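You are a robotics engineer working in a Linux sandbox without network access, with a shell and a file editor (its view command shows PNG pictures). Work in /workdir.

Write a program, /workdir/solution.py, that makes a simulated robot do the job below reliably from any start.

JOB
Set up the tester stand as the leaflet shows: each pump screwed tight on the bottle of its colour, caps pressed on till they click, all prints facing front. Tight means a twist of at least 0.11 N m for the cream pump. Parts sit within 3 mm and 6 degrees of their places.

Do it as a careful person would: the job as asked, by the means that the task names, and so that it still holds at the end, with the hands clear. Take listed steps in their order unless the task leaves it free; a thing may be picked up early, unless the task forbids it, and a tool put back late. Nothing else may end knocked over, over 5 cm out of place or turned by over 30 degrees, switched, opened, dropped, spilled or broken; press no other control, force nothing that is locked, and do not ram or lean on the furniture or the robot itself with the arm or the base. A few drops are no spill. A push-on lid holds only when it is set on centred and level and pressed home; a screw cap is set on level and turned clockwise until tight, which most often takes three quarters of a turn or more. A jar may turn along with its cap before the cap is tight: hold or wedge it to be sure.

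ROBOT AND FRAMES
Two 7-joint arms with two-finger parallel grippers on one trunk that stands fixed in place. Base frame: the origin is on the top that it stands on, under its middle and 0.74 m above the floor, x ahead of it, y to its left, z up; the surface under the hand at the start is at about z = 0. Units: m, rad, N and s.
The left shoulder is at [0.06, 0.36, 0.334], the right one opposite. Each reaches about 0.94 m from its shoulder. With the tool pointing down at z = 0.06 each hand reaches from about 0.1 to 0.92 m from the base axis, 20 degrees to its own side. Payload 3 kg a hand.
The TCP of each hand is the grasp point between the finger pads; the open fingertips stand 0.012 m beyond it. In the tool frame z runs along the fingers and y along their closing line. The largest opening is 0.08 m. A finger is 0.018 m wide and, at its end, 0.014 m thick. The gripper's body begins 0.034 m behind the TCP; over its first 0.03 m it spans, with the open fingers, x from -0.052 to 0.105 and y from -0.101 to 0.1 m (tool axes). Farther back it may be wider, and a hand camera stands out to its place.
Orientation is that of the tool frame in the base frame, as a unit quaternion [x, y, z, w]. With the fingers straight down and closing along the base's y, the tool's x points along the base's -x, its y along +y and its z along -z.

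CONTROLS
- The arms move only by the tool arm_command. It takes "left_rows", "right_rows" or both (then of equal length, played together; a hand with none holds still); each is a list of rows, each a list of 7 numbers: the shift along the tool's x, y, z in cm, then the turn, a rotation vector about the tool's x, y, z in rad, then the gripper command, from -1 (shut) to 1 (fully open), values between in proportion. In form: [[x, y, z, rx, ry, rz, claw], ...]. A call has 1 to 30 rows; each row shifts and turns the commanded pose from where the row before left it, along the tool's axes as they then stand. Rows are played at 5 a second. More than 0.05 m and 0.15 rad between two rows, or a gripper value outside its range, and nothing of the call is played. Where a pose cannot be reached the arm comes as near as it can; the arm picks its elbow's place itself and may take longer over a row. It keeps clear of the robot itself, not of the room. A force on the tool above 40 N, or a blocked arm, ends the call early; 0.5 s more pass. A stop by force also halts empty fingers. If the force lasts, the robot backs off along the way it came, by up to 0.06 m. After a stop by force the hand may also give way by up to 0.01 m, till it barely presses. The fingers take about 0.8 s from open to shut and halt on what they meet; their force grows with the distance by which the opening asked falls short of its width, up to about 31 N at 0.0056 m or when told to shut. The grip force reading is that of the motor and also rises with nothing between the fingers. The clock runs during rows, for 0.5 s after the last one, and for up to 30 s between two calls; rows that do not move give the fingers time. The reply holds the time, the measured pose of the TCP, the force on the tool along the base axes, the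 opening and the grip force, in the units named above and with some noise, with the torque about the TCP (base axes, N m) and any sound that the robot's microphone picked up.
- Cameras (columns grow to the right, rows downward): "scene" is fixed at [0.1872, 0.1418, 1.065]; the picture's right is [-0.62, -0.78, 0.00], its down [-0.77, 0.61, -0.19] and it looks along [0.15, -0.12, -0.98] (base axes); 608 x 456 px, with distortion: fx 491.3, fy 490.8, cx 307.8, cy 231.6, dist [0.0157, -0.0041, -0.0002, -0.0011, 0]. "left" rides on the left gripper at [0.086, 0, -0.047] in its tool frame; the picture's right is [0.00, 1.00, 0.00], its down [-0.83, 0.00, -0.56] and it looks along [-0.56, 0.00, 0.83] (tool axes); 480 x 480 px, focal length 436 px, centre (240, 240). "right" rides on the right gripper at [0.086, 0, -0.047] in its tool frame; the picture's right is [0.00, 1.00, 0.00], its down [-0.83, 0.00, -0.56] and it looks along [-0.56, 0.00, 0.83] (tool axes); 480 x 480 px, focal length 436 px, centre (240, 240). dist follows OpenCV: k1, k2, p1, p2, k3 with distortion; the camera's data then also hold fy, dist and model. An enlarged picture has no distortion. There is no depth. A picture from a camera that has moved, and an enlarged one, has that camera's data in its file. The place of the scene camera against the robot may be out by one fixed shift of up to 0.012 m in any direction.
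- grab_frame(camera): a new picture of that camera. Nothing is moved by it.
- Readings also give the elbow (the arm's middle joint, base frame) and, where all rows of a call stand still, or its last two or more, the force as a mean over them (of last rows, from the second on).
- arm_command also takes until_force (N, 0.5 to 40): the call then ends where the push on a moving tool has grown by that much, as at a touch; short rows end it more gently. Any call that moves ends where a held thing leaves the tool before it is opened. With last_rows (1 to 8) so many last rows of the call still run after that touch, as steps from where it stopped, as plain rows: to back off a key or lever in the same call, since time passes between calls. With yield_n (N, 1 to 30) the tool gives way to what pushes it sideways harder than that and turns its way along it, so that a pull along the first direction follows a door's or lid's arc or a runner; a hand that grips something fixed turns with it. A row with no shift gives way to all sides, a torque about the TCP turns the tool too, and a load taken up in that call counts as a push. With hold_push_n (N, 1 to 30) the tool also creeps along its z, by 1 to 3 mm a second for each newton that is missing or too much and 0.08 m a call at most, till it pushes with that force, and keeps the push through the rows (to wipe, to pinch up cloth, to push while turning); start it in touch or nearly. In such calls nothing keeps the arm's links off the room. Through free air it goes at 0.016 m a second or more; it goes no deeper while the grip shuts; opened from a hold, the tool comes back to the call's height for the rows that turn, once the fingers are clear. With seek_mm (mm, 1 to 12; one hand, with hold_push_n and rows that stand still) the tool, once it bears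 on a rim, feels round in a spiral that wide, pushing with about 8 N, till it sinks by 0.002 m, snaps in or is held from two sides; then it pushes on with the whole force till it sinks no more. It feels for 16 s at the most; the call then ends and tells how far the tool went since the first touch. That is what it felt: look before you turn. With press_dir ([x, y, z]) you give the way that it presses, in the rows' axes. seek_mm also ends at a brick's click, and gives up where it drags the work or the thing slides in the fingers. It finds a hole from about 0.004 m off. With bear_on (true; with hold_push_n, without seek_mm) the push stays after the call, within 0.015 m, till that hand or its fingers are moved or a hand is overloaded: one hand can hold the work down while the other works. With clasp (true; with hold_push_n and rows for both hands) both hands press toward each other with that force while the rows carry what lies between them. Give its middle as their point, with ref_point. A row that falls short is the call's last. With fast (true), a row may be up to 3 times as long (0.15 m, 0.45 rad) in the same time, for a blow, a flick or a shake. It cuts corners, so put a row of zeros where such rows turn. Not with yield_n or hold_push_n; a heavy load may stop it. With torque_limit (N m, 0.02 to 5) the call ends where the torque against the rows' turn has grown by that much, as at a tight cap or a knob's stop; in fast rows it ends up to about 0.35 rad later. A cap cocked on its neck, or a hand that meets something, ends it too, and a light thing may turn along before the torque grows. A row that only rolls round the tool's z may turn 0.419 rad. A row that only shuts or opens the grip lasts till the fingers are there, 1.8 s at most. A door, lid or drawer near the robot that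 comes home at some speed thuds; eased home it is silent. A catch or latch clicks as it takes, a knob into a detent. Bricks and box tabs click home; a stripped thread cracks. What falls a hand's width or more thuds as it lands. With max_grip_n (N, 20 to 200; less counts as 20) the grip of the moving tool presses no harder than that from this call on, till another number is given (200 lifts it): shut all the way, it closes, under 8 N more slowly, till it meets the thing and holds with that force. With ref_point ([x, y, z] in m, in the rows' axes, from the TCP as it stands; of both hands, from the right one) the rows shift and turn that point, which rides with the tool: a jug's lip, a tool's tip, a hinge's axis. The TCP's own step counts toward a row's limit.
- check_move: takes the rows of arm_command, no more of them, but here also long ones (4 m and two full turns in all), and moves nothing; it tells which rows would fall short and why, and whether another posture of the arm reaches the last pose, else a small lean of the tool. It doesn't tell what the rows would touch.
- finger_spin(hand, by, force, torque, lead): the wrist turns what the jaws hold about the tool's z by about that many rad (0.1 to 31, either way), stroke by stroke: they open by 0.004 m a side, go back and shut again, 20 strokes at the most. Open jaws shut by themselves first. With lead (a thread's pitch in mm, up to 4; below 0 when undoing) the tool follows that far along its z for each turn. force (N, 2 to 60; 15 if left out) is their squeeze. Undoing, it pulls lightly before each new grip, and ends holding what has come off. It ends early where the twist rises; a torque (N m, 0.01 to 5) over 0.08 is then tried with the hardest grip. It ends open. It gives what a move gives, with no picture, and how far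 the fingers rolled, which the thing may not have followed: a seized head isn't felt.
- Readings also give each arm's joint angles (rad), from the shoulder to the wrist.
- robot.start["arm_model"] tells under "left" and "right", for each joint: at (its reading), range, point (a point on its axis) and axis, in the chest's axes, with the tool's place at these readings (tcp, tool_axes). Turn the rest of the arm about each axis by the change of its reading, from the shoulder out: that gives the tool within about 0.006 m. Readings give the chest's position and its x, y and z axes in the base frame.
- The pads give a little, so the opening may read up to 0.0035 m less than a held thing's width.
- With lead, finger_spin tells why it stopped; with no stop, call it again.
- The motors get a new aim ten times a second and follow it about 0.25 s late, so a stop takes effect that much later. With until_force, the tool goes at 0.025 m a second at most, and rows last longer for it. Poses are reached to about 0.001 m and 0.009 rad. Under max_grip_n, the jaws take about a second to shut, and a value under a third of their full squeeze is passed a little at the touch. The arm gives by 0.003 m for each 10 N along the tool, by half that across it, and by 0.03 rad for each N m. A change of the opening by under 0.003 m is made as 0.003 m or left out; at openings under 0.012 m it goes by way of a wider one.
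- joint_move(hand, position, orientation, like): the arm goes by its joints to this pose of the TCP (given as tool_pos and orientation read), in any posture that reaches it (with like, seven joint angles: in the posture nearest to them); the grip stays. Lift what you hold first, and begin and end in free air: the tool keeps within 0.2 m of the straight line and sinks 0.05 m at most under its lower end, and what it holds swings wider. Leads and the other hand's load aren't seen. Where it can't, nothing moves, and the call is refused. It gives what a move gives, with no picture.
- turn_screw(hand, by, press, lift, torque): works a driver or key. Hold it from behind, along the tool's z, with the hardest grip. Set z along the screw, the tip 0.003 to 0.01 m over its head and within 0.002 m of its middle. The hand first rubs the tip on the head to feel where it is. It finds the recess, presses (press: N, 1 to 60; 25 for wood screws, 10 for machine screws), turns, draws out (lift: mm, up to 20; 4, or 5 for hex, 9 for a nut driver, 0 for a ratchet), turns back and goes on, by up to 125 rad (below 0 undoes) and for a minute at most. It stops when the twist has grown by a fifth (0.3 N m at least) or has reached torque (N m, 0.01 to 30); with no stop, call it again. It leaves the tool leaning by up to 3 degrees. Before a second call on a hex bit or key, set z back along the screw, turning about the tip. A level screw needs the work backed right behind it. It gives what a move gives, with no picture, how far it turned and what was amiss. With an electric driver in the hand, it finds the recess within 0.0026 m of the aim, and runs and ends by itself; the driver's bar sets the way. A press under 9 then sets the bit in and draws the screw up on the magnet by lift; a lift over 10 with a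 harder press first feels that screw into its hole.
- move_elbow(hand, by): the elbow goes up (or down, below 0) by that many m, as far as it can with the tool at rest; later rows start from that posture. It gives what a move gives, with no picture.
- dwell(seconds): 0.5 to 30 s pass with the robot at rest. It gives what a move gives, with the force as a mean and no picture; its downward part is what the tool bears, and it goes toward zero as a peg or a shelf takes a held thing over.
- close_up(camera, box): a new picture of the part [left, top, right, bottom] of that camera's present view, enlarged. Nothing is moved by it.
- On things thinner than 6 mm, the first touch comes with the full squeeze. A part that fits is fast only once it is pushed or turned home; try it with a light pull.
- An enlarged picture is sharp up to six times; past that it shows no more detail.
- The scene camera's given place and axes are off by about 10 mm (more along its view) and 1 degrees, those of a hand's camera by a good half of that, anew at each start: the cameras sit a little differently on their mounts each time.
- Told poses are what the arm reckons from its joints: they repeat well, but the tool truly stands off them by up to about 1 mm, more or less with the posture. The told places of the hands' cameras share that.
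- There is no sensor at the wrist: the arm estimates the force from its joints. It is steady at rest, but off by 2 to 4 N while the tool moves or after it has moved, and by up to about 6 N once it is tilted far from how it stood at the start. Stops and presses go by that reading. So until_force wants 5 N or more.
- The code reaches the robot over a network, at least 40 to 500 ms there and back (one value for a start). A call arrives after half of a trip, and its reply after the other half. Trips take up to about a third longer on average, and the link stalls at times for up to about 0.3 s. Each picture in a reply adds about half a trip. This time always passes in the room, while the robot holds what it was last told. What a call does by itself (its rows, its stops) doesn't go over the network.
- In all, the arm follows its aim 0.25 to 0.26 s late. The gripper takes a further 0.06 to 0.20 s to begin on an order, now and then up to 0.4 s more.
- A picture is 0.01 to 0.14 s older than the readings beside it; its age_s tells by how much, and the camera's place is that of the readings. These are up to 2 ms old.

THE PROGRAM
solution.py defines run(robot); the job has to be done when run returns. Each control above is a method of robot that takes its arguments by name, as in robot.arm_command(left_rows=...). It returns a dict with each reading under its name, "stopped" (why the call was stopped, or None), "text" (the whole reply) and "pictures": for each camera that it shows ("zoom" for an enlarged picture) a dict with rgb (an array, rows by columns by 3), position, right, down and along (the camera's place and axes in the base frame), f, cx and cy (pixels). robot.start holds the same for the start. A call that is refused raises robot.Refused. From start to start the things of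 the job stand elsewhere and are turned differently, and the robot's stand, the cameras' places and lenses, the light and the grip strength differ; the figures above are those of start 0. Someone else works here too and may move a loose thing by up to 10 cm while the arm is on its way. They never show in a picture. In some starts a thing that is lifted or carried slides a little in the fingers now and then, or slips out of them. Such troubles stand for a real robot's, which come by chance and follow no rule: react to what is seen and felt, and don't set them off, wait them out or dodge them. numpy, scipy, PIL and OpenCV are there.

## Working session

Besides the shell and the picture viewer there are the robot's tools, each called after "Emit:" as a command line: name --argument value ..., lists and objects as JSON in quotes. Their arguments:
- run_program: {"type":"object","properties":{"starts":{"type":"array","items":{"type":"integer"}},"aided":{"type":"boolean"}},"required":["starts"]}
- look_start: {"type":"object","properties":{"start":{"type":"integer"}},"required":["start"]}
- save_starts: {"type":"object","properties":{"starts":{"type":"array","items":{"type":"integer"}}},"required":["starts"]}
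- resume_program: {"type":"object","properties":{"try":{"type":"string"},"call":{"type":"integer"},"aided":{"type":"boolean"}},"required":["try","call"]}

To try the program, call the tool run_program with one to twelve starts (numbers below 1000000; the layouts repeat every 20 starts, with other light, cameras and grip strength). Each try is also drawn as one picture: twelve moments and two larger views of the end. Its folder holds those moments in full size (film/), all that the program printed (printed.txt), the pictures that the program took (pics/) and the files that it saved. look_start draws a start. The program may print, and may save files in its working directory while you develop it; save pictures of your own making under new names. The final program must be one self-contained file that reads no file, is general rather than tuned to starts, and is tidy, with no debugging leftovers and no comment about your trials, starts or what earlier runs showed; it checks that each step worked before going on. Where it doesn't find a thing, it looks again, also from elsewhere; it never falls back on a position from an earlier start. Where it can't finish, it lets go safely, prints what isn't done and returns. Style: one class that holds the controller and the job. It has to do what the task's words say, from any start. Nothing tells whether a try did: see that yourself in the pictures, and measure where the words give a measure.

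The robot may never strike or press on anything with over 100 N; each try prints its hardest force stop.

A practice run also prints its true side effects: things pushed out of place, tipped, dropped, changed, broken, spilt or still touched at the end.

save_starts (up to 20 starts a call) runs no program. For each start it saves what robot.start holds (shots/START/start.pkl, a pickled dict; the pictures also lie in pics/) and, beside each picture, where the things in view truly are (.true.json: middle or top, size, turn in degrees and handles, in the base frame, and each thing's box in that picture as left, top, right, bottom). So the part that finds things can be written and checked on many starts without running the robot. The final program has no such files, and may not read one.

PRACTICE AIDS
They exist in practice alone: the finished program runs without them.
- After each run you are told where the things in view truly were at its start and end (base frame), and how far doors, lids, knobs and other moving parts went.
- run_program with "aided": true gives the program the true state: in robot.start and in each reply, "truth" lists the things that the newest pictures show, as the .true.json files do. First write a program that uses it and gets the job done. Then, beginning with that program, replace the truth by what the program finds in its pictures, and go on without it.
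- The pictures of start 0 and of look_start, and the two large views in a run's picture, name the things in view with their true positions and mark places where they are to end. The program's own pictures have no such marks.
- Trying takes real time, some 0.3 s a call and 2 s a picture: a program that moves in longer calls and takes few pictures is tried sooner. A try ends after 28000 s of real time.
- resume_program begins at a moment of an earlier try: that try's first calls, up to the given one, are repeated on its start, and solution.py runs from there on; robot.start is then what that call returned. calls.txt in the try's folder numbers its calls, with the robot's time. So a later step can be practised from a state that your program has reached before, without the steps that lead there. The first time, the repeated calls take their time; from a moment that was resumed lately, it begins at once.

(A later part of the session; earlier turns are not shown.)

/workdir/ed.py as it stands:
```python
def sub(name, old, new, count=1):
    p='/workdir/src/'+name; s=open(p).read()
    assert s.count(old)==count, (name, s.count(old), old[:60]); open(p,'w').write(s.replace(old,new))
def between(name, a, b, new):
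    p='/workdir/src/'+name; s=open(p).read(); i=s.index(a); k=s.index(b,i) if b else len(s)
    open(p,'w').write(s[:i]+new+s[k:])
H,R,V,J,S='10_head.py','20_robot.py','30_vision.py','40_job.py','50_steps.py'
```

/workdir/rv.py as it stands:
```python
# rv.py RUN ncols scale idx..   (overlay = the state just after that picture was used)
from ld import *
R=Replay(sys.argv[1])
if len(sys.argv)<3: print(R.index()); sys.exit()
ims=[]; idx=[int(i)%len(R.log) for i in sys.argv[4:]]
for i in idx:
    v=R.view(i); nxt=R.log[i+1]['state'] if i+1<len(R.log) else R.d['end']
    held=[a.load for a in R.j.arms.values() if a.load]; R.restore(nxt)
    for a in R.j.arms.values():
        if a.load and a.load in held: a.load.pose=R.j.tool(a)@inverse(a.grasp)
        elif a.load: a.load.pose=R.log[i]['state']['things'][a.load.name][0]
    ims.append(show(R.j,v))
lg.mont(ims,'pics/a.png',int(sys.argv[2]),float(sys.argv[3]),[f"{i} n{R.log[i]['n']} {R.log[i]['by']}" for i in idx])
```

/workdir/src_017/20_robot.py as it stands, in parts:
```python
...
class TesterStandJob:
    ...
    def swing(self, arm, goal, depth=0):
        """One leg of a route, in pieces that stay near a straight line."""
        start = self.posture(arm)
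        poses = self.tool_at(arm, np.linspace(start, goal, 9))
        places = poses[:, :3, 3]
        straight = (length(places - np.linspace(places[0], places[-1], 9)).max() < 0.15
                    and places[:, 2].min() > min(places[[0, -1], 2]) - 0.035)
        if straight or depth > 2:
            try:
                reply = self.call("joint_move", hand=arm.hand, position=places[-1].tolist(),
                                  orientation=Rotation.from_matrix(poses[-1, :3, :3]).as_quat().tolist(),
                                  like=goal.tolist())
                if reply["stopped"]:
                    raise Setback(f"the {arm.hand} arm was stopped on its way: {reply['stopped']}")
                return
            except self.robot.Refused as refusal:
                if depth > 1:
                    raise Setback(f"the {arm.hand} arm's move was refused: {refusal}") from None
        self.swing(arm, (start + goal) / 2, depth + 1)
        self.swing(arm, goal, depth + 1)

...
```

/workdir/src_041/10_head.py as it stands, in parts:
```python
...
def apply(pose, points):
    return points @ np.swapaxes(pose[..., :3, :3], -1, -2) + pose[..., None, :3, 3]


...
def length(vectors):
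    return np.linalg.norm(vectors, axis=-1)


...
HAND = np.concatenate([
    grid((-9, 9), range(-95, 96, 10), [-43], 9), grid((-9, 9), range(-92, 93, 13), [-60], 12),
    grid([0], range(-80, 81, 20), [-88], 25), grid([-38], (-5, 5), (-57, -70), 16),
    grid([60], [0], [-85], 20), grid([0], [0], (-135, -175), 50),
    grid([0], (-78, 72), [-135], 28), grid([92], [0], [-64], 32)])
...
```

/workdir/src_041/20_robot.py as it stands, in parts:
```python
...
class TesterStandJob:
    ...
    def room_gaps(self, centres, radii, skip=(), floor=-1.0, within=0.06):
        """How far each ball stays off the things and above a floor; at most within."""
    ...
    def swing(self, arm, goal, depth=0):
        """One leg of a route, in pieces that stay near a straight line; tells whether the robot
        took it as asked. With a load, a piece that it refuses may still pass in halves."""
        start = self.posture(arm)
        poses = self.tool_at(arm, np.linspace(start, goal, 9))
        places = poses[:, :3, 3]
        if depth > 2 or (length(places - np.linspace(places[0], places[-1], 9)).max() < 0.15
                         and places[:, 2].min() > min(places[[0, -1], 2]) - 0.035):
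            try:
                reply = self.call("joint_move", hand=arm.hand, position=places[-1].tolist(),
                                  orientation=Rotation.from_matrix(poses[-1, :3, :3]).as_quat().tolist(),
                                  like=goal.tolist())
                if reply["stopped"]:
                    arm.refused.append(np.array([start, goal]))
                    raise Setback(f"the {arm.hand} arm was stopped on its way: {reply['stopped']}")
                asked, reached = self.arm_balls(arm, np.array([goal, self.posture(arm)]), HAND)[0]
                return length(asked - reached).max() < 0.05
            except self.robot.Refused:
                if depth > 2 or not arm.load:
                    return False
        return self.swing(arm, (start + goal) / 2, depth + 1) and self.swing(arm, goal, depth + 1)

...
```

```bash
cd /workdir && cat t96.py && timeout 500 python t96.py 2>&1 | tail -40; cat dev.py | head -80
```

```text
from ld import *
np.set_printoptions(precision=2)
for run in '017_start18 027_start2032 032_start2061 032_start2069 032_start2079 033_start2081 033_start2095 033_start2097 039_start2120 039_start2121'.split():
    R=Replay(run); j=R.j
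    for c in R.d['calls']:
        if c['by']!='REFUSED' and c['control']=='joint_move' and c['reply']['stopped']:
            a,b,e=c['before'],np.array(c['k']['like']),np.array(c['reply'][c['hand']+'_joint angles']); arm=j.arms[c['hand']]
            t=(e-a)@(b-a)/((b-a)@(b-a)); dev=e-a-t*(b-a)
            T=j.tool_at(arm,np.linspace(a,b,201)); E=j.tool_at(arm,e); d=length(T[:,:3,3]-E[:3,3]); r=length(turn_of(inverse(E)@T)); k=(d+.15*r).argmin()
            print(run,c['n'],f"t {t:.2f} tool t {k/200:.2f} off {d[k]/MM:.0f} mm {r[k]:.2f} rad")
            k=d.argmin()
            if r[k]>.08:
                tv=turn_of(inverse(T[0])@T[-1]); S=np.array([T[0]@spin(*tv*u) for u in np.linspace(0,1,101)]); rs=length(turn_of(inverse(E)@S))
                print('      z start',T[0,:3,2],'path',T[k,:3,2],'END',E[:3,2],'goal',T[-1,:3,2],'slerp',rs.argmin(),rs.min().round(2))
017_start18 385 t 0.96 tool t 0.86 off 1 mm 0.05 rad
027_start2032 104 t 0.58 tool t 0.61 off 1 mm 0.05 rad
032_start2061 510 t 0.17 tool t 0.17 off 1 mm 0.00 rad
032_start2069 512 t 0.07 tool t 0.17 off 1 mm 0.18 rad
      z start [ 0.    0.01 -1.  ] path [ 0.19 -0.2  -0.96] END [ 0.02 -0.16 -0.99] goal [ 0.9  -0.23 -0.38] slerp 10 0.09
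032_start2069 621 t 0.99 tool t 0.99 off 0 mm 0.00 rad
032_start2079 136 t 0.58 tool t 0.58 off 1 mm 0.00 rad
032_start2079 177 t 0.59 tool t 0.66 off 1 mm 0.32 rad
      z start [ 0.01 -0.7  -0.71] path [-0.16 -0.24 -0.96] END [-0.26  0.05 -0.96] goal [-0.  0. -1.] slerp 66 0.28
032_start2079 197 t 1.00 tool t 1.00 off 1 mm 0.00 rad
033_start2081 329 t 0.57 tool t 0.59 off 1 mm 0.09 rad
      z start [-0.1   0.56 -0.82] path [-0.52  0.2  -0.83] END [-0.46  0.16 -0.88] goal [-0.4  -0.15 -0.91] slerp 59 0.06
033_start2095 681 t 0.11 tool t 0.12 off 1 mm 0.01 rad
033_start2095 699 t 0.92 tool t 0.85 off 0 mm 0.03 rad
033_start2095 739 t 0.76 tool t 0.55 off 2 mm 0.19 rad
      z start [ 0.24  0.05 -0.97] path [ 0.15 -0.49 -0.86] END [ 0.31 -0.49 -0.82] goal [-0.   -0.82 -0.57] slerp 55 0.1
033_start2097 146 t 0.58 tool t 0.61 off 1 mm 0.68 rad
      z start [-0.34 -0.08 -0.94] path [-0.46 -0.23 -0.86] END [ 0.17 -0.33 -0.93] goal [-0.5  -0.5  -0.71] slerp 65 0.5
033_start2097 913 t 1.00 tool t 1.00 off 1 mm 0.00 rad
039_start2120 118 t 0.88 tool t 0.99 off 1 mm 0.00 rad
039_start2121 464 t 0.61 tool t 0.59 off 76 mm 0.35 rad
      z start [ 0. -0. -1.] path [ 0.45  0.3  -0.84] END [ 0.49  0.4  -0.78] goal [ 0. -0. -1.] slerp 100 1.41


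import pickle, time, traceback, sys
np.set_printoptions(precision=4, suppress=True, linewidth=170)
TRUE_NAME = {"bottle": "hand cream bottle", "pump": "cream pump", "cap": "dust cap", "block": "price block",
             "card": "poster card", "rack": "pump rack", "rest": "card rest"}
TRUE_MID = {"bottle": .0475, "pump": -.01, "cap": .0145, "block": .013, "card": .09, "rack": .037, "rest": .016}
class Dev(TesterStandJob):
    def __init__(self, robot):
        super().__init__(robot); self.log = []; self.calls = []; self.n = 0; self.truth = []; self.t0 = time.time(); self.cpu = time.process_time()
    def say(self, *a):
        print(f"[{self.n} {self.readings['time']:.0f}s]", *a); self.note(*a)
    def note(self, *a):
        print(f"[{self.n} {self.readings['time']:.0f}s p{len(self.log)}]", *a, file=open("notes.txt", "a"))
    def back_out(self):
        self.note("SETBACK", sys.exc_info()[1]); super().back_out()
    def call(self, control, **k):
        try:
            return super().call(control, **k)
        except self.robot.Refused as e:
            self.calls.append(dict(n=self.n, control=control, hand=k.get("hand"), by="REFUSED", k=k, before=self.posture(self.arms[k.get("hand", "left")]), p=len(self.log), state=self.state(), reply={a: b for a, b in self.readings.items() if a not in ("pictures", "truth", "text", "arm_model")}))
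            self.note("REFUSED", control, str(e)[:200]); raise
    def heard_reply(self, control, k, reply):
        self.n += 1; self.reply = reply
        hand = k.get("hand") or next((h for h in HANDS if f"{h}_rows" in k), None)
        if hand and "time" in reply:
            by = "<".join(f.name for f in traceback.extract_stack()[::-1] if f.name not in ("heard_reply", "f", "call", "play"))[:45]
            self.calls.append(dict(n=self.n, control=control, hand=hand, by=by, k=k, before=self.posture(self.arms[hand]), p=len(self.log), reply={a: b for a, b in reply.items() if a not in ("pictures", "truth", "text")}))
            print(self.n, f"{reply['time']:.0f}s p{len(self.log)}", hand[0], control[:5], by, reply[f"{hand}_tool_pos"], "F", reply[f"{hand}_contact_force"], "w", reply[f"{hand}_gripper_width"], (reply["stopped"] or "")[:90], reply.get("heard") or "", file=open("moves.txt", "a"))
        if reply.get("stopped") and not ("until_force" in k and "as much as was asked" in reply["stopped"]):
            (self.note if control == "finger_spin" or "seek_mm" in k else self.say)("STOP", control, reply["stopped"][:130])
        if "seek_mm" in k: self.note("SEEK", reply["stopped"], {a: b for a, b in reply.items() if not a.startswith(("left", "right", "chest")) and a not in ("pictures", "truth", "text", "stopped")})
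        if reply.get("heard"): (self.note if reply["heard"] == "snap" else self.say)("heard", reply["heard"])
        if control == "grab_frame": self.truth = reply.get("truth") or []
    def snapshot(self, camera):
        v = super().snapshot(camera); pic = self.reply["pictures"][camera]
        self.log.append(dict(n=self.n, cam=camera, by=sys._getframe(1).f_code.co_name + "<" + sys._getframe(2).f_code.co_name,
            pic={**pic, "rgb": cv2.imencode(".png", np.asarray(pic["rgb"]))[1].tobytes()}, truth=self.truth,
            readings={k: x for k, x in self.readings.items() if k not in ("pictures", "text", "truth", "arm_model")}, state=self.state()))
        v.truth = self.truth
        return v
    def measure_load(self, arm, base):
        firm = arm.firm_grasp; th = arm.load
        seen = super().measure_load(arm, base); d = inverse(firm) @ arm.grasp
        self.note("   load", len(self.log) - 1, th.name, "SLID" if firm is not arm.firm_grasp else "", (d[:3, 3] / MM).round(1), (turn_of(d) / DEGREE).round(1), self.err(th), "base", ((seen - base.pose)[:2, 3] / MM).round(1))
        return seen
    def attempt(self, step):
        super().attempt(step); th = step.thing
        if th.stage >= step.stage: self.note("done", step.aim, self.active and self.active.hand, self.err(th), [t.name for t in self.missing()] or "")
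    def locate(self, thing, views):
        ok = super().locate(thing, views)
        if thing.last_seen is not None: self.note("   locate", thing.name, ok and (f"up {thing.pose[2, :3].round(2)} merit {self.merit(thing, views, thing.pose):.2f}", self.err(thing)))
        return ok
    def take(self, thing, arm, grasp, way):
        self.note("   take", thing.name, arm.hand, "up", thing.pose[2, :3].round(2), "grasp", (grasp[:3, 3] / MM).round(), grasp[:3, 2].round(2), f"cost {way.cost:.1f} top {way.top:.3f} votes", thing.votes.round(1))
        super().take(thing, arm, grasp, way)
    def set_down(self, arm, way):
        self.say("   set_down", arm.load.name, way.spot[:3, 3], way.spot[2, :3].round(2)); super().set_down(arm, way)
    def drag(self, thing, arm, posture, poses):
        self.say("   drag", thing.name, arm.hand, *((inverse(self.stand.pose) @ p)[:3, 3].round(3) for p in poses[1:3]), f"lean {np.arccos(-poses[1][2, 2]) / DEGREE:.0f}"); super().drag(thing, arm, posture, poses)
    def clings(self, arm, thing):
        c = super().clings(arm, thing)
        if c: self.say("   CLINGS", thing.name, self.err(thing))
        return c
    def state(self):
        return dict(mount=dict(self.mount), table=dict(self.table_colour),
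                    things={k: (t.pose, t.stage, None if t.votes is None else t.votes.copy(), t.last_seen) for k, t in self.things.items()},
                    arms={h: (a.load and a.load.name, a.grasp, a.opening) for h, a in self.arms.items()})
    def err(self, thing, truth=None):
        c = [t for t in (self.truth if truth is None else truth) if t["name"] == TRUE_NAME.get(thing.kind)]
        if not c or thing.pose is None: return ""
        mid = (thing.pose @ shift(z=TRUE_MID[thing.kind]))[:3, 3]
        t = min(c, key=lambda t: length(mid - t["centre"]))
        dy = (yaw_of(thing.pose) / DEGREE - t["yaw"] + 180) % 360 - 180
        return f"err {np.round((mid - t['centre']) / MM, 1)}" + (f" yaw {dy:.1f}" if thing.kind in ("bottle", "block", "card", "rack", "rest") else "") + f" tilt {tilt_of(thing.pose) / DEGREE:.1f}/{t['tilt']}"
    def save(self):
        pickle.dump(dict(log=self.log, calls=self.calls, end=self.state(), start={k: v for k, v in self.robot.start.items() if k != "pictures"} | {"pictures": {"scene": {"position": self.robot.start["pictures"]["scene"]["position"]}}}), open("log.pkl", "wb"))
        self.say(f"real {time.time() - self.t0:.0f}s cpu {time.process_time() - self.cpu:.0f}s pictures {len(self.log)}")
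class Spy:
    def __init__(self, robot): self.r = robot; self.start = robot.start; self.Refused = robot.Refused; self.job = None
```

```bash
cd /workdir && python - <<'E'
from ed import *
sub(R,'''        """One leg of a route, in pieces that stay near a straight line; tells whether the robot
        took it as asked. With a load, a piece that it refuses may still pass in halves."""
''','''        """One leg of a route, in pieces that stay near a straight line and are short close to things;
        tells whether the robot took it as asked. With a load, a piece that it refuses may pass in halves."""
''')
sub(R,'''        if depth > 2 or (length(places - np.linspace(places[0], places[-1], 9)).max() < 0.15
                         and places[:, 2].min() > min(places[[0, -1], 2]) - 0.035):
''','''        straight = (length(places - np.linspace(places[0], places[-1], 9)).max() < 0.15
                    and places[:, 2].min() > min(places[[0, -1], 2]) - 0.035)
        room = self.room_gaps(apply(poses[2:-2], HAND[:, :3]), HAND[:, 3], floor=0, within=0.1).min()
        if depth > 2 or (straight and (room > 0.09 or abs(goal - start).max() < 0.8)):
''')
E
ls runs | tail -15; sed -n '/^\[5[0-9][0-9] /,$p' runs/039_start2126/notes.txt | head -40; grep -n "^52[0-9] " runs/039_start2126/moves.txt
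```

```text
037_start2114
038_start2107
039_start2120
039_start2121
039_start2122
039_start2123
039_start2124
039_start2125
039_start2126
039_start2127
039_start2128
039_start2129
039_start2130
039_start2131
040_start2121
[507 1115s p94] done the price block in its slot right err [ 1.3  1.  -0. ] yaw 0.1 tilt 0.0/0 
[509 1123s p95]    take card right up [0. 0. 1.] grasp [ 80.   0. 172.] [-0.26  0.   -0.97] cost 2.9 top 0.162 votes [1.7 0. ]
[523 1151s p97] STOP arm_command stopped in row 5 (right hand): the held thing left the tool; the commanded pose is now the measured one
[523 1153s p97] SETBACK the card slipped out of the fingers
[529 1166s p99]    locate card False
[531 1168s p100]    locate card False
[549 1208s p107]    locate card False
[565 1240s p114]    locate card False
[579 1263s p121]    locate card False
[579 1263s p121] SETBACK the card was not found
[583 1268s p123]    locate card False
[585 1271s p124]    locate card False
[601 1303s p131]    locate card False
[617 1336s p138]    locate card False
[631 1358s p145]    locate card ('up [0.   0.01 1.  ] merit 0.46', 'err [  2.5  13.8 -13. ] yaw -179.7 tilt 0.3/8')
[637 1367s p148]    locate card False
[639 1370s p149]    locate card False
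[655 1402s p156]    locate card ('up [-0.    0.03  1.  ] merit 0.55', 'err [-113.  -177.1   -9. ] yaw 11.0 tilt 1.4/8')
[661 1415s p159]    locate card False
[663 1418s p160]    locate card False
[682 1459s p167]    locate card ('up [ 0.   -0.05  1.  ] merit 0.54', 'err [-105.9 -178.1   -9.1] yaw 11.0 tilt 2.9/8')
[688 1471s p170]    locate card False
[690 1474s p171]    locate card False
[709 1514s p178]    locate card ('up [-0.   -0.02  1.  ] merit 0.70', 'err [-109.1 -178.    -9. ] yaw 11.0 tilt 0.9/8')
[715 1525s p181]    locate card False
[717 1528s p182]    locate card False
[736 1572s p189]    locate card ('up [-0.   -0.03  1.  ] merit 0.63', 'err [-107.6 -177.5   -9. ] yaw 10.9 tilt 1.5/8')
[742 1585s p192]    locate card False
[744 1588s p193]    locate card False
[762 1629s p200]    locate card False
[778 1661s p207]    locate card False
[792 1682s p214]    locate card False
[792 1682s p214] SETBACK the card was not found
[796 1690s p216]    locate card False
[798 1692s p217]    locate card False
[814 1724s p224]    locate card ('up [0. 0. 1.] merit 0.80', 'err [  3.1  15.8 -13. ] yaw -180.0 tilt 0.3/8')
[820 1737s p227]    locate card False
[822 1740s p228]    locate card False
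[841 1784s p235]    locate card False
[857 1816s p242]    locate card False
423:520 1148s p97 r arm_c glide<settle<grip<take<take<fetch<install<att [0.5188, 0.1675, 0.1797] F [-0.4, 0.2, -0.6] w 0.0264  
424:521 1149s p97 r arm_c set_fingers<grip<take<take<fetch<install<atte [0.5189, 0.1673, 0.1795] F [0.1, 0.2, -0.6] w 0.0037  
425:522 1151s p97 r arm_c glide<blocked<lift<take<take<fetch<install<at [0.519, 0.1671, 0.2093] F [1.7, 1.3, -1.3] w 0.0031  
426:523 1153s p97 r arm_c glide<lift<take<take<fetch<install<attempt<at [0.5193, 0.1672, 0.2484] F [1.9, -0.8, -0.7] w 0.0 stopped in row 5 (right hand): the held thing left the tool; the commanded pose is now the 
427:524 1155s p97 r arm_c set_fingers<back_out<back_out<attempt<attempt [0.5194, 0.1672, 0.2482] F [2.0, -0.6, -0.9] w 0.0081  
428:525 1158s p97 r arm_c glide<back_out<back_out<attempt<attempt<work< [0.519, 0.1681, 0.3416] F [1.0, 1.8, -2.7] w 0.0081  
429:526 1160s p97 r joint swing<travel<take_turn<look_at<search<inspect [0.4899, 0.2464, 0.2932] F [-1.0, -0.3, -1.6] w 0.0081  
430:528 1166s p98 r joint swing<travel<take_turn<look_at<search<inspect [0.3811, 0.2462, 0.2537] F [2.2, 1.2, -2.0] w 0.0081  
```

```bash
cd /workdir && python rv.py 039_start2126 3 1 95 96 97 98 99 100 101 102 103 && cat ld.py
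```

```text
import pickle,time,lg,glob,json,sys
exec(''.join(open(f).read() for f in sorted(glob.glob('src/[1-8]*.py'))))
np.set_printoptions(precision=4,suppress=True,linewidth=170)
class Fake:
    class Refused(Exception): pass
    def __init__(s,start): s.start=start
    def grab_frame(s,camera): return {'pictures':{camera:s.start['pictures'][camera]}}
def job(s): return TesterStandJob(Fake(pickle.load(open(f'shots/{s}/start.pkl','rb'))))
def show(j,v,things=None,sc=1,poses=None):
    im=cv2.resize(np.clip(v.raw,0,255).astype(np.uint8),None,fx=sc,fy=sc,interpolation=cv2.INTER_CUBIC)
    for k,th in enumerate(things or j.things.values()):
        pose=th.pose if poses is None else poses[k]
        if pose is None or not th.colour: continue
        for P,col in((j.outline(v,th,pose)[0],(255,0,0)),(j.inner_lines(v,th,pose)[0],(0,80,255))):
            for u in (j.project(v,P)[0]+.5)*sc-.5: cv2.circle(im,(int(u[0]*16),int(u[1]*16)),12,col,-1,cv2.LINE_AA,4)
    return im
exec(open('dev.py').read())
class Replay:
    """R=Replay('011_start0'); v=R.view(i) restores the job's state at picture i"""
    def __init__(s,run):
        s.d=pickle.load(open(f'runs/{run}/log.pkl','rb')); s.log=s.d['log']; s.fake=Fake(s.d['start']); s.j=Dev(s.fake); s.j.readings=s.log[0]['readings']
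    def restore(s,st):
        j=s.j; j.mount=dict(st['mount']); j.table_colour=dict(st['table'])
        for k,(p,pl,fr,*ls) in st['things'].items():
            if k in j.things: t=j.things[k]; t.pose,t.stage,t.last_seen=p,int(pl),(ls or [None])[0]; t.votes=fr.copy() if isinstance(fr,np.ndarray) else np.array([fr or 0.,0,-10,-10][:len(t.shape.twins)])
        if j.stand.pose is not None: j.furnish()
        for h,(l,g,o) in st['arms'].items(): a=j.arms[h]; a.load,a.grasp,a.opening=j.things[l] if l else None,g,o; a.firm_grasp=g
    def view(s,i,restore=True):
        e=s.log[i]; j=s.j
        if restore: s.restore(e['state'])
        j.readings=e['readings']; j.truth=e['truth']
        pic={**e['pic'],'rgb':cv2.imdecode(np.frombuffer(e['pic']['rgb'],np.uint8),1)}
        s.fake.grab_frame=lambda camera:{'pictures':{camera:pic}}
        v=TesterStandJob.snapshot(j,e['cam']); v.truth=e['truth']; return v
    def index(s): return ' '.join(f"{i}:{e['n']}{e['cam'][0]}:{e['by']}" for i,e in enumerate(s.log))
```

View /workdir/pics/a.png

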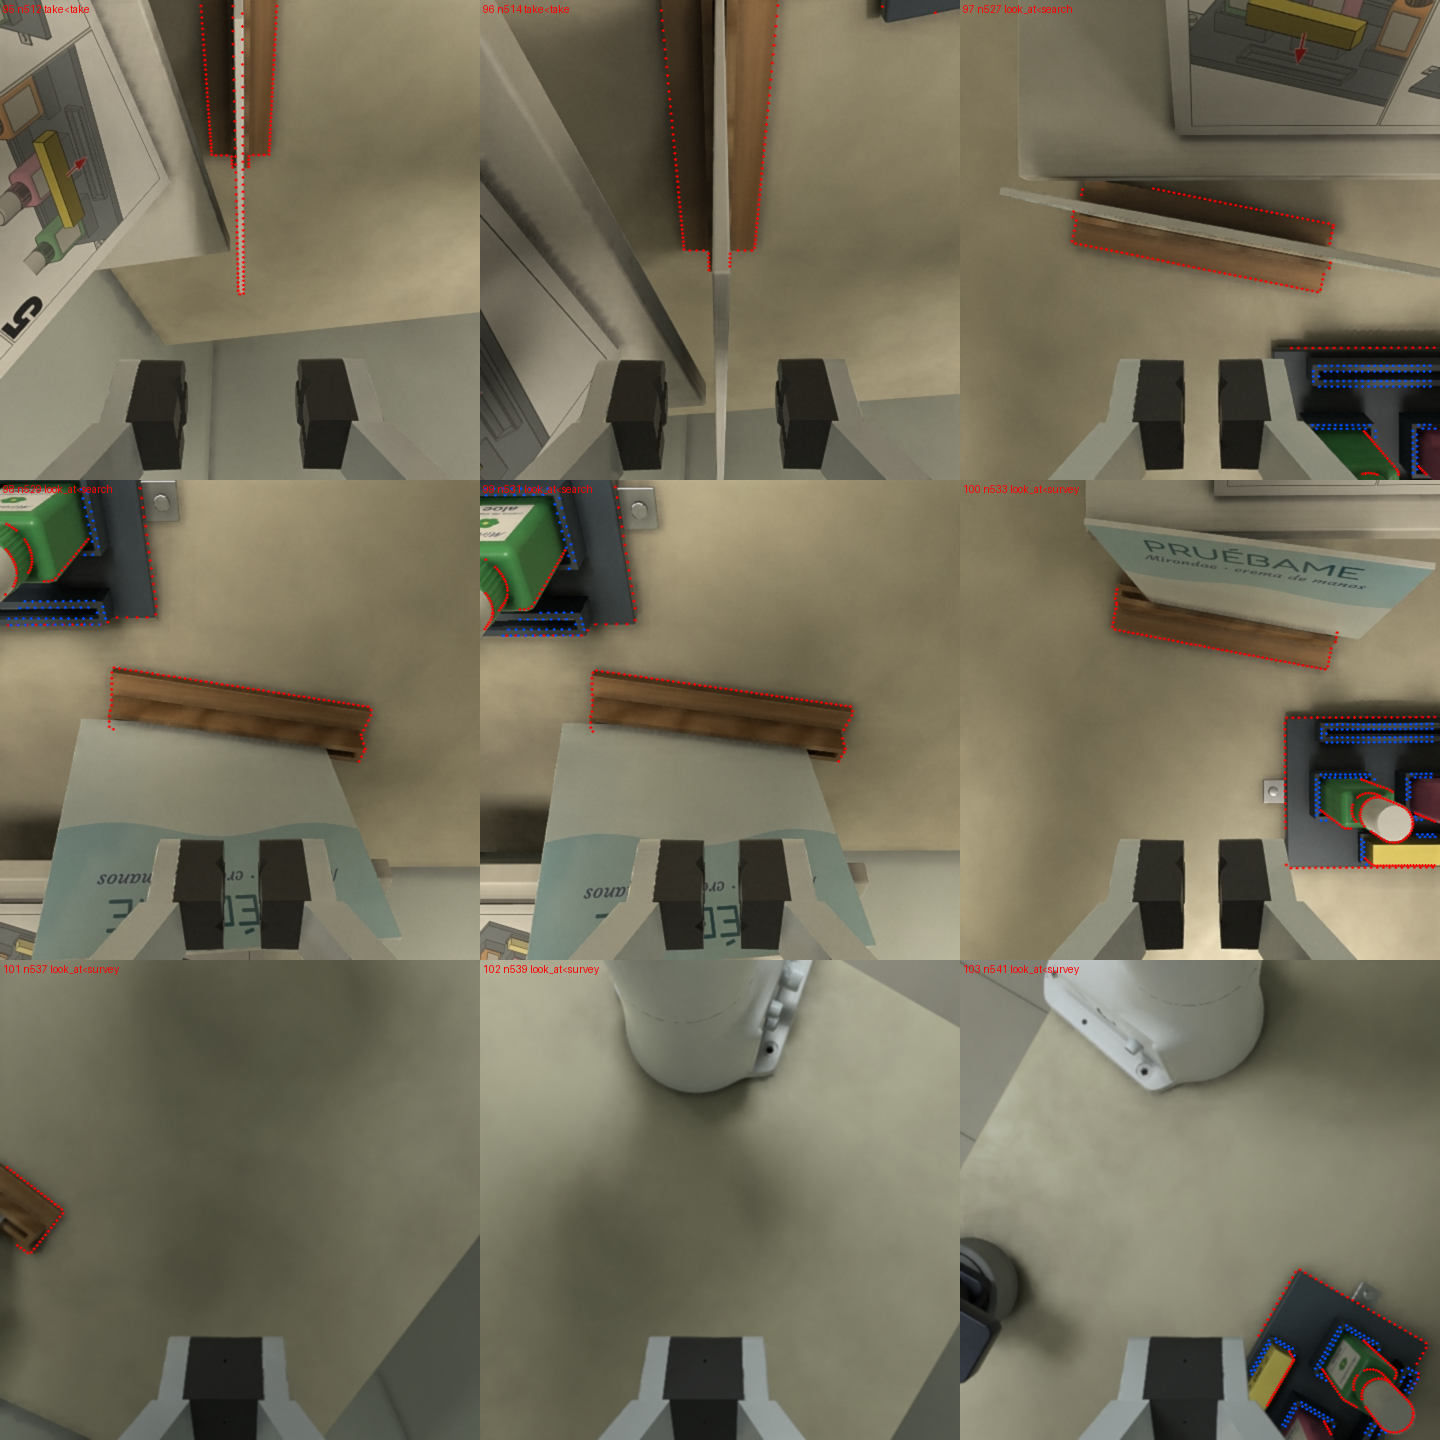

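```bash
cd /workdir && grep -l "card slipped" runs/*/printed.txt; for f in $(grep -l "card slipped" runs/*/printed.txt); do d=$(dirname $f); echo == $d; ls $d | tr '\n' ' '; echo; [ -f $d/notes.txt ] && grep -B4 -A2 "card slipped" $d/notes.txt | cut -c1-170; [ -f $d/moves.txt ] && grep "left the tool" $d/moves.txt | cut -c1-150; done; grep -h "take card" runs/03[2-9]*/notes.txt | awk '{for(i=1;i<=NF;i++) if($i=="grasp") print $(i+1),$(i+2),$(i+3),$(i+4),$(i+5),$(i+6)}' | sed 's/\[ /[/g' | awk '{print $1}' | sort | uniq -c
```

```text
runs/019_start36/printed.txt
runs/030_start2055/printed.txt
runs/034_start2101/printed.txt
runs/039_start2126/printed.txt
== runs/019_start36
calls.txt film.png moves.txt notes.txt printed.txt solution.py 
[524 1126s p94]    load 93 block  [ 0.  -0.2  0.1] [-0. -0. -0.] err [ 0.1  0.6 -0.1] yaw 0.2 tilt 20.1/20 base [-0.1  0.1]
[534 1138s p96] done the price block in its slot right err [0.1 0.2 0. ] yaw 0.2 tilt 0.0/0 
[536 1141s p97]    take card right up [0. 0. 1.] grasp [  0.   0. 170.] [-0.  0. -1.] cost 0.9 top 0.162 votes [1.7 0. ]
[548 1159s p99] STOP arm_command stopped in row 5 (right hand): the held thing left the tool; the commanded pose is now the measured one
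[548 1161s p99] SETBACK the card slipped out of the fingers
[554 1169s p101]    locate card ('up [-0.    0.03  1.  ] merit 0.87', 'err [-0. -1. -0.] yaw 0.4 tilt 1.6/2')
[556 1172s p102]    take card right up [0. 0. 1.] grasp [  0.   0. 170.] [-0.  0. -1.] cost 0.8 top 0.162 votes [1.2 0. ]
548 1161s p99 r arm_c glide<lift<take<take<fetch<install<attempt<at [0.499, 0.1745, 0.2076] F [0.2, 0.2, -0.8] w 0.0 stopped in row 5 (right hand): th
== runs/030_start2055
calls.txt film.png moves.txt notes.txt printed.txt solution.py 
[1078 2293s p269]    load 268 block  [ 0.6  0.3 -0.1] [ 0.  0. -0.] err [-0.9 -0.8  3.7] yaw -1.0 tilt 20.0/21 base [ 0.2 -0. ]
[1088 2306s p271] done the price block in its slot right err [ 0.3 -0.2 -0. ] yaw 0.0 tilt 0.0/0 
[1090 2311s p272]    take card right up [ 0. -0.  1.] grasp [  0.   0. 170.] [-0.  0. -1.] cost 1.1 top 0.162 votes [1. 0.]
[1100 2328s p274] STOP arm_command stopped in row 8 (right hand): the held thing left the tool; the commanded pose is now the measured one
[1100 2330s p274] SETBACK the card slipped out of the fingers
[1106 2338s p276]    locate card ('up [-0.    0.01  1.  ] merit 0.82', 'err [-0.8 -1.3 -0. ] yaw -0.1 tilt 0.8/0')
[1108 2341s p277]    take card right up [ 0. -0.  1.] grasp [  0.   0. 170.] [-0.  0. -1.] cost 0.9 top 0.162 votes [1.3 0. ]
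1100 2330s p274 r arm_c glide<lift<lift<take<take<fetch<install<attem [0.4922, 0.1131, 0.209] F [-0.5, -0.4, 0.4] w 0.0 stopped in row 8 (right hand):
== runs/034_start2101
calls.txt film film.png log.pkl moves.txt notes.txt pics printed.txt solution.py 
[581 1297s p114]    load 113 block  [ 0.  0. -0.] [-0.  0.  0.] err [-1.2 -0.2  1.9] yaw -0.6 tilt 20.1/20 base [-0.1 -0.4]
[588 1307s p116] done the price block in its slot right err [ 1.  1. -0.] yaw 0.1 tilt 0.0/0 
[594 1320s p117]    take card left up [ 0. -0.  1.] grasp [  0.   0. 170.] [ 0.  0. -1.] cost 0.8 top 0.127 votes [0.9 0. ]
[607 1344s p119] STOP arm_command stopped in row 4 (left hand): the held thing left the tool; the commanded pose is now the measured one
[607 1345s p119] SETBACK the card slipped out of the fingers
[613 1352s p121]    locate card ('up [-0.   -0.03  1.  ] merit 0.93', 'err [ 0.2 -0.5 -0. ] yaw -179.2 tilt 1.8/2')
[615 1356s p122]    take card left up [ 0. -0.  1.] grasp [  0.   0. 170.] [ 0.  0. -1.] cost 0.6 top 0.127 votes [1.5 0. ]
57 132s p23 r arm_c glide<lift<take<take<fetch<install<attempt<at [0.2476, 0.0509, 0.1972] F [0.2, -0.8, -0.4] w 0.0 stopped in row 6 (right hand): th
159 331s p47 l arm_c glide<lift<take<take<fetch<install<attempt<at [0.321, 0.0589, 0.1775] F [0.6, 0.4, 0.2] w 0.0 stopped in row 5 (left hand): the h
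607 1345s p119 l arm_c glide<lift<take<take<fetch<install<attempt<at [0.4781, 0.0573, 0.2735] F [1.5, 0.8, 1.4] w 0.0 stopped in row 4 (left hand): th
== runs/039_start2126
calls.txt film film.png log.pkl moves.txt notes.txt pics printed.txt solution.py 
[498 1102s p92]    load 91 block  [-0.8  0.1  0. ] [ 0. -0. -0.] err [ 0.3  1.  -0.3] yaw 0.3 tilt 19.7/20 base [0.1 0.4]
[507 1115s p94] done the price block in its slot right err [ 1.3  1.  -0. ] yaw 0.1 tilt 0.0/0 
[509 1123s p95]    take card right up [0. 0. 1.] grasp [ 80.   0. 172.] [-0.26  0.   -0.97] cost 2.9 top 0.162 votes [1.7 0. ]
[523 1151s p97] STOP arm_command stopped in row 5 (right hand): the held thing left the tool; the commanded pose is now the measured one
[523 1153s p97] SETBACK the card slipped out of the fingers
[529 1166s p99]    locate card False
[531 1168s p100]    locate card False
523 1153s p97 r arm_c glide<lift<take<take<fetch<install<attempt<at [0.5193, 0.1672, 0.2484] F [1.9, -0.8, -0.7] w 0.0 stopped in row 5 (right hand): 
      2 [-30.
      5 [-55.
      1 [-80.
     19 [0.
      6 [30.
      1 [55.
      2 [80.
```

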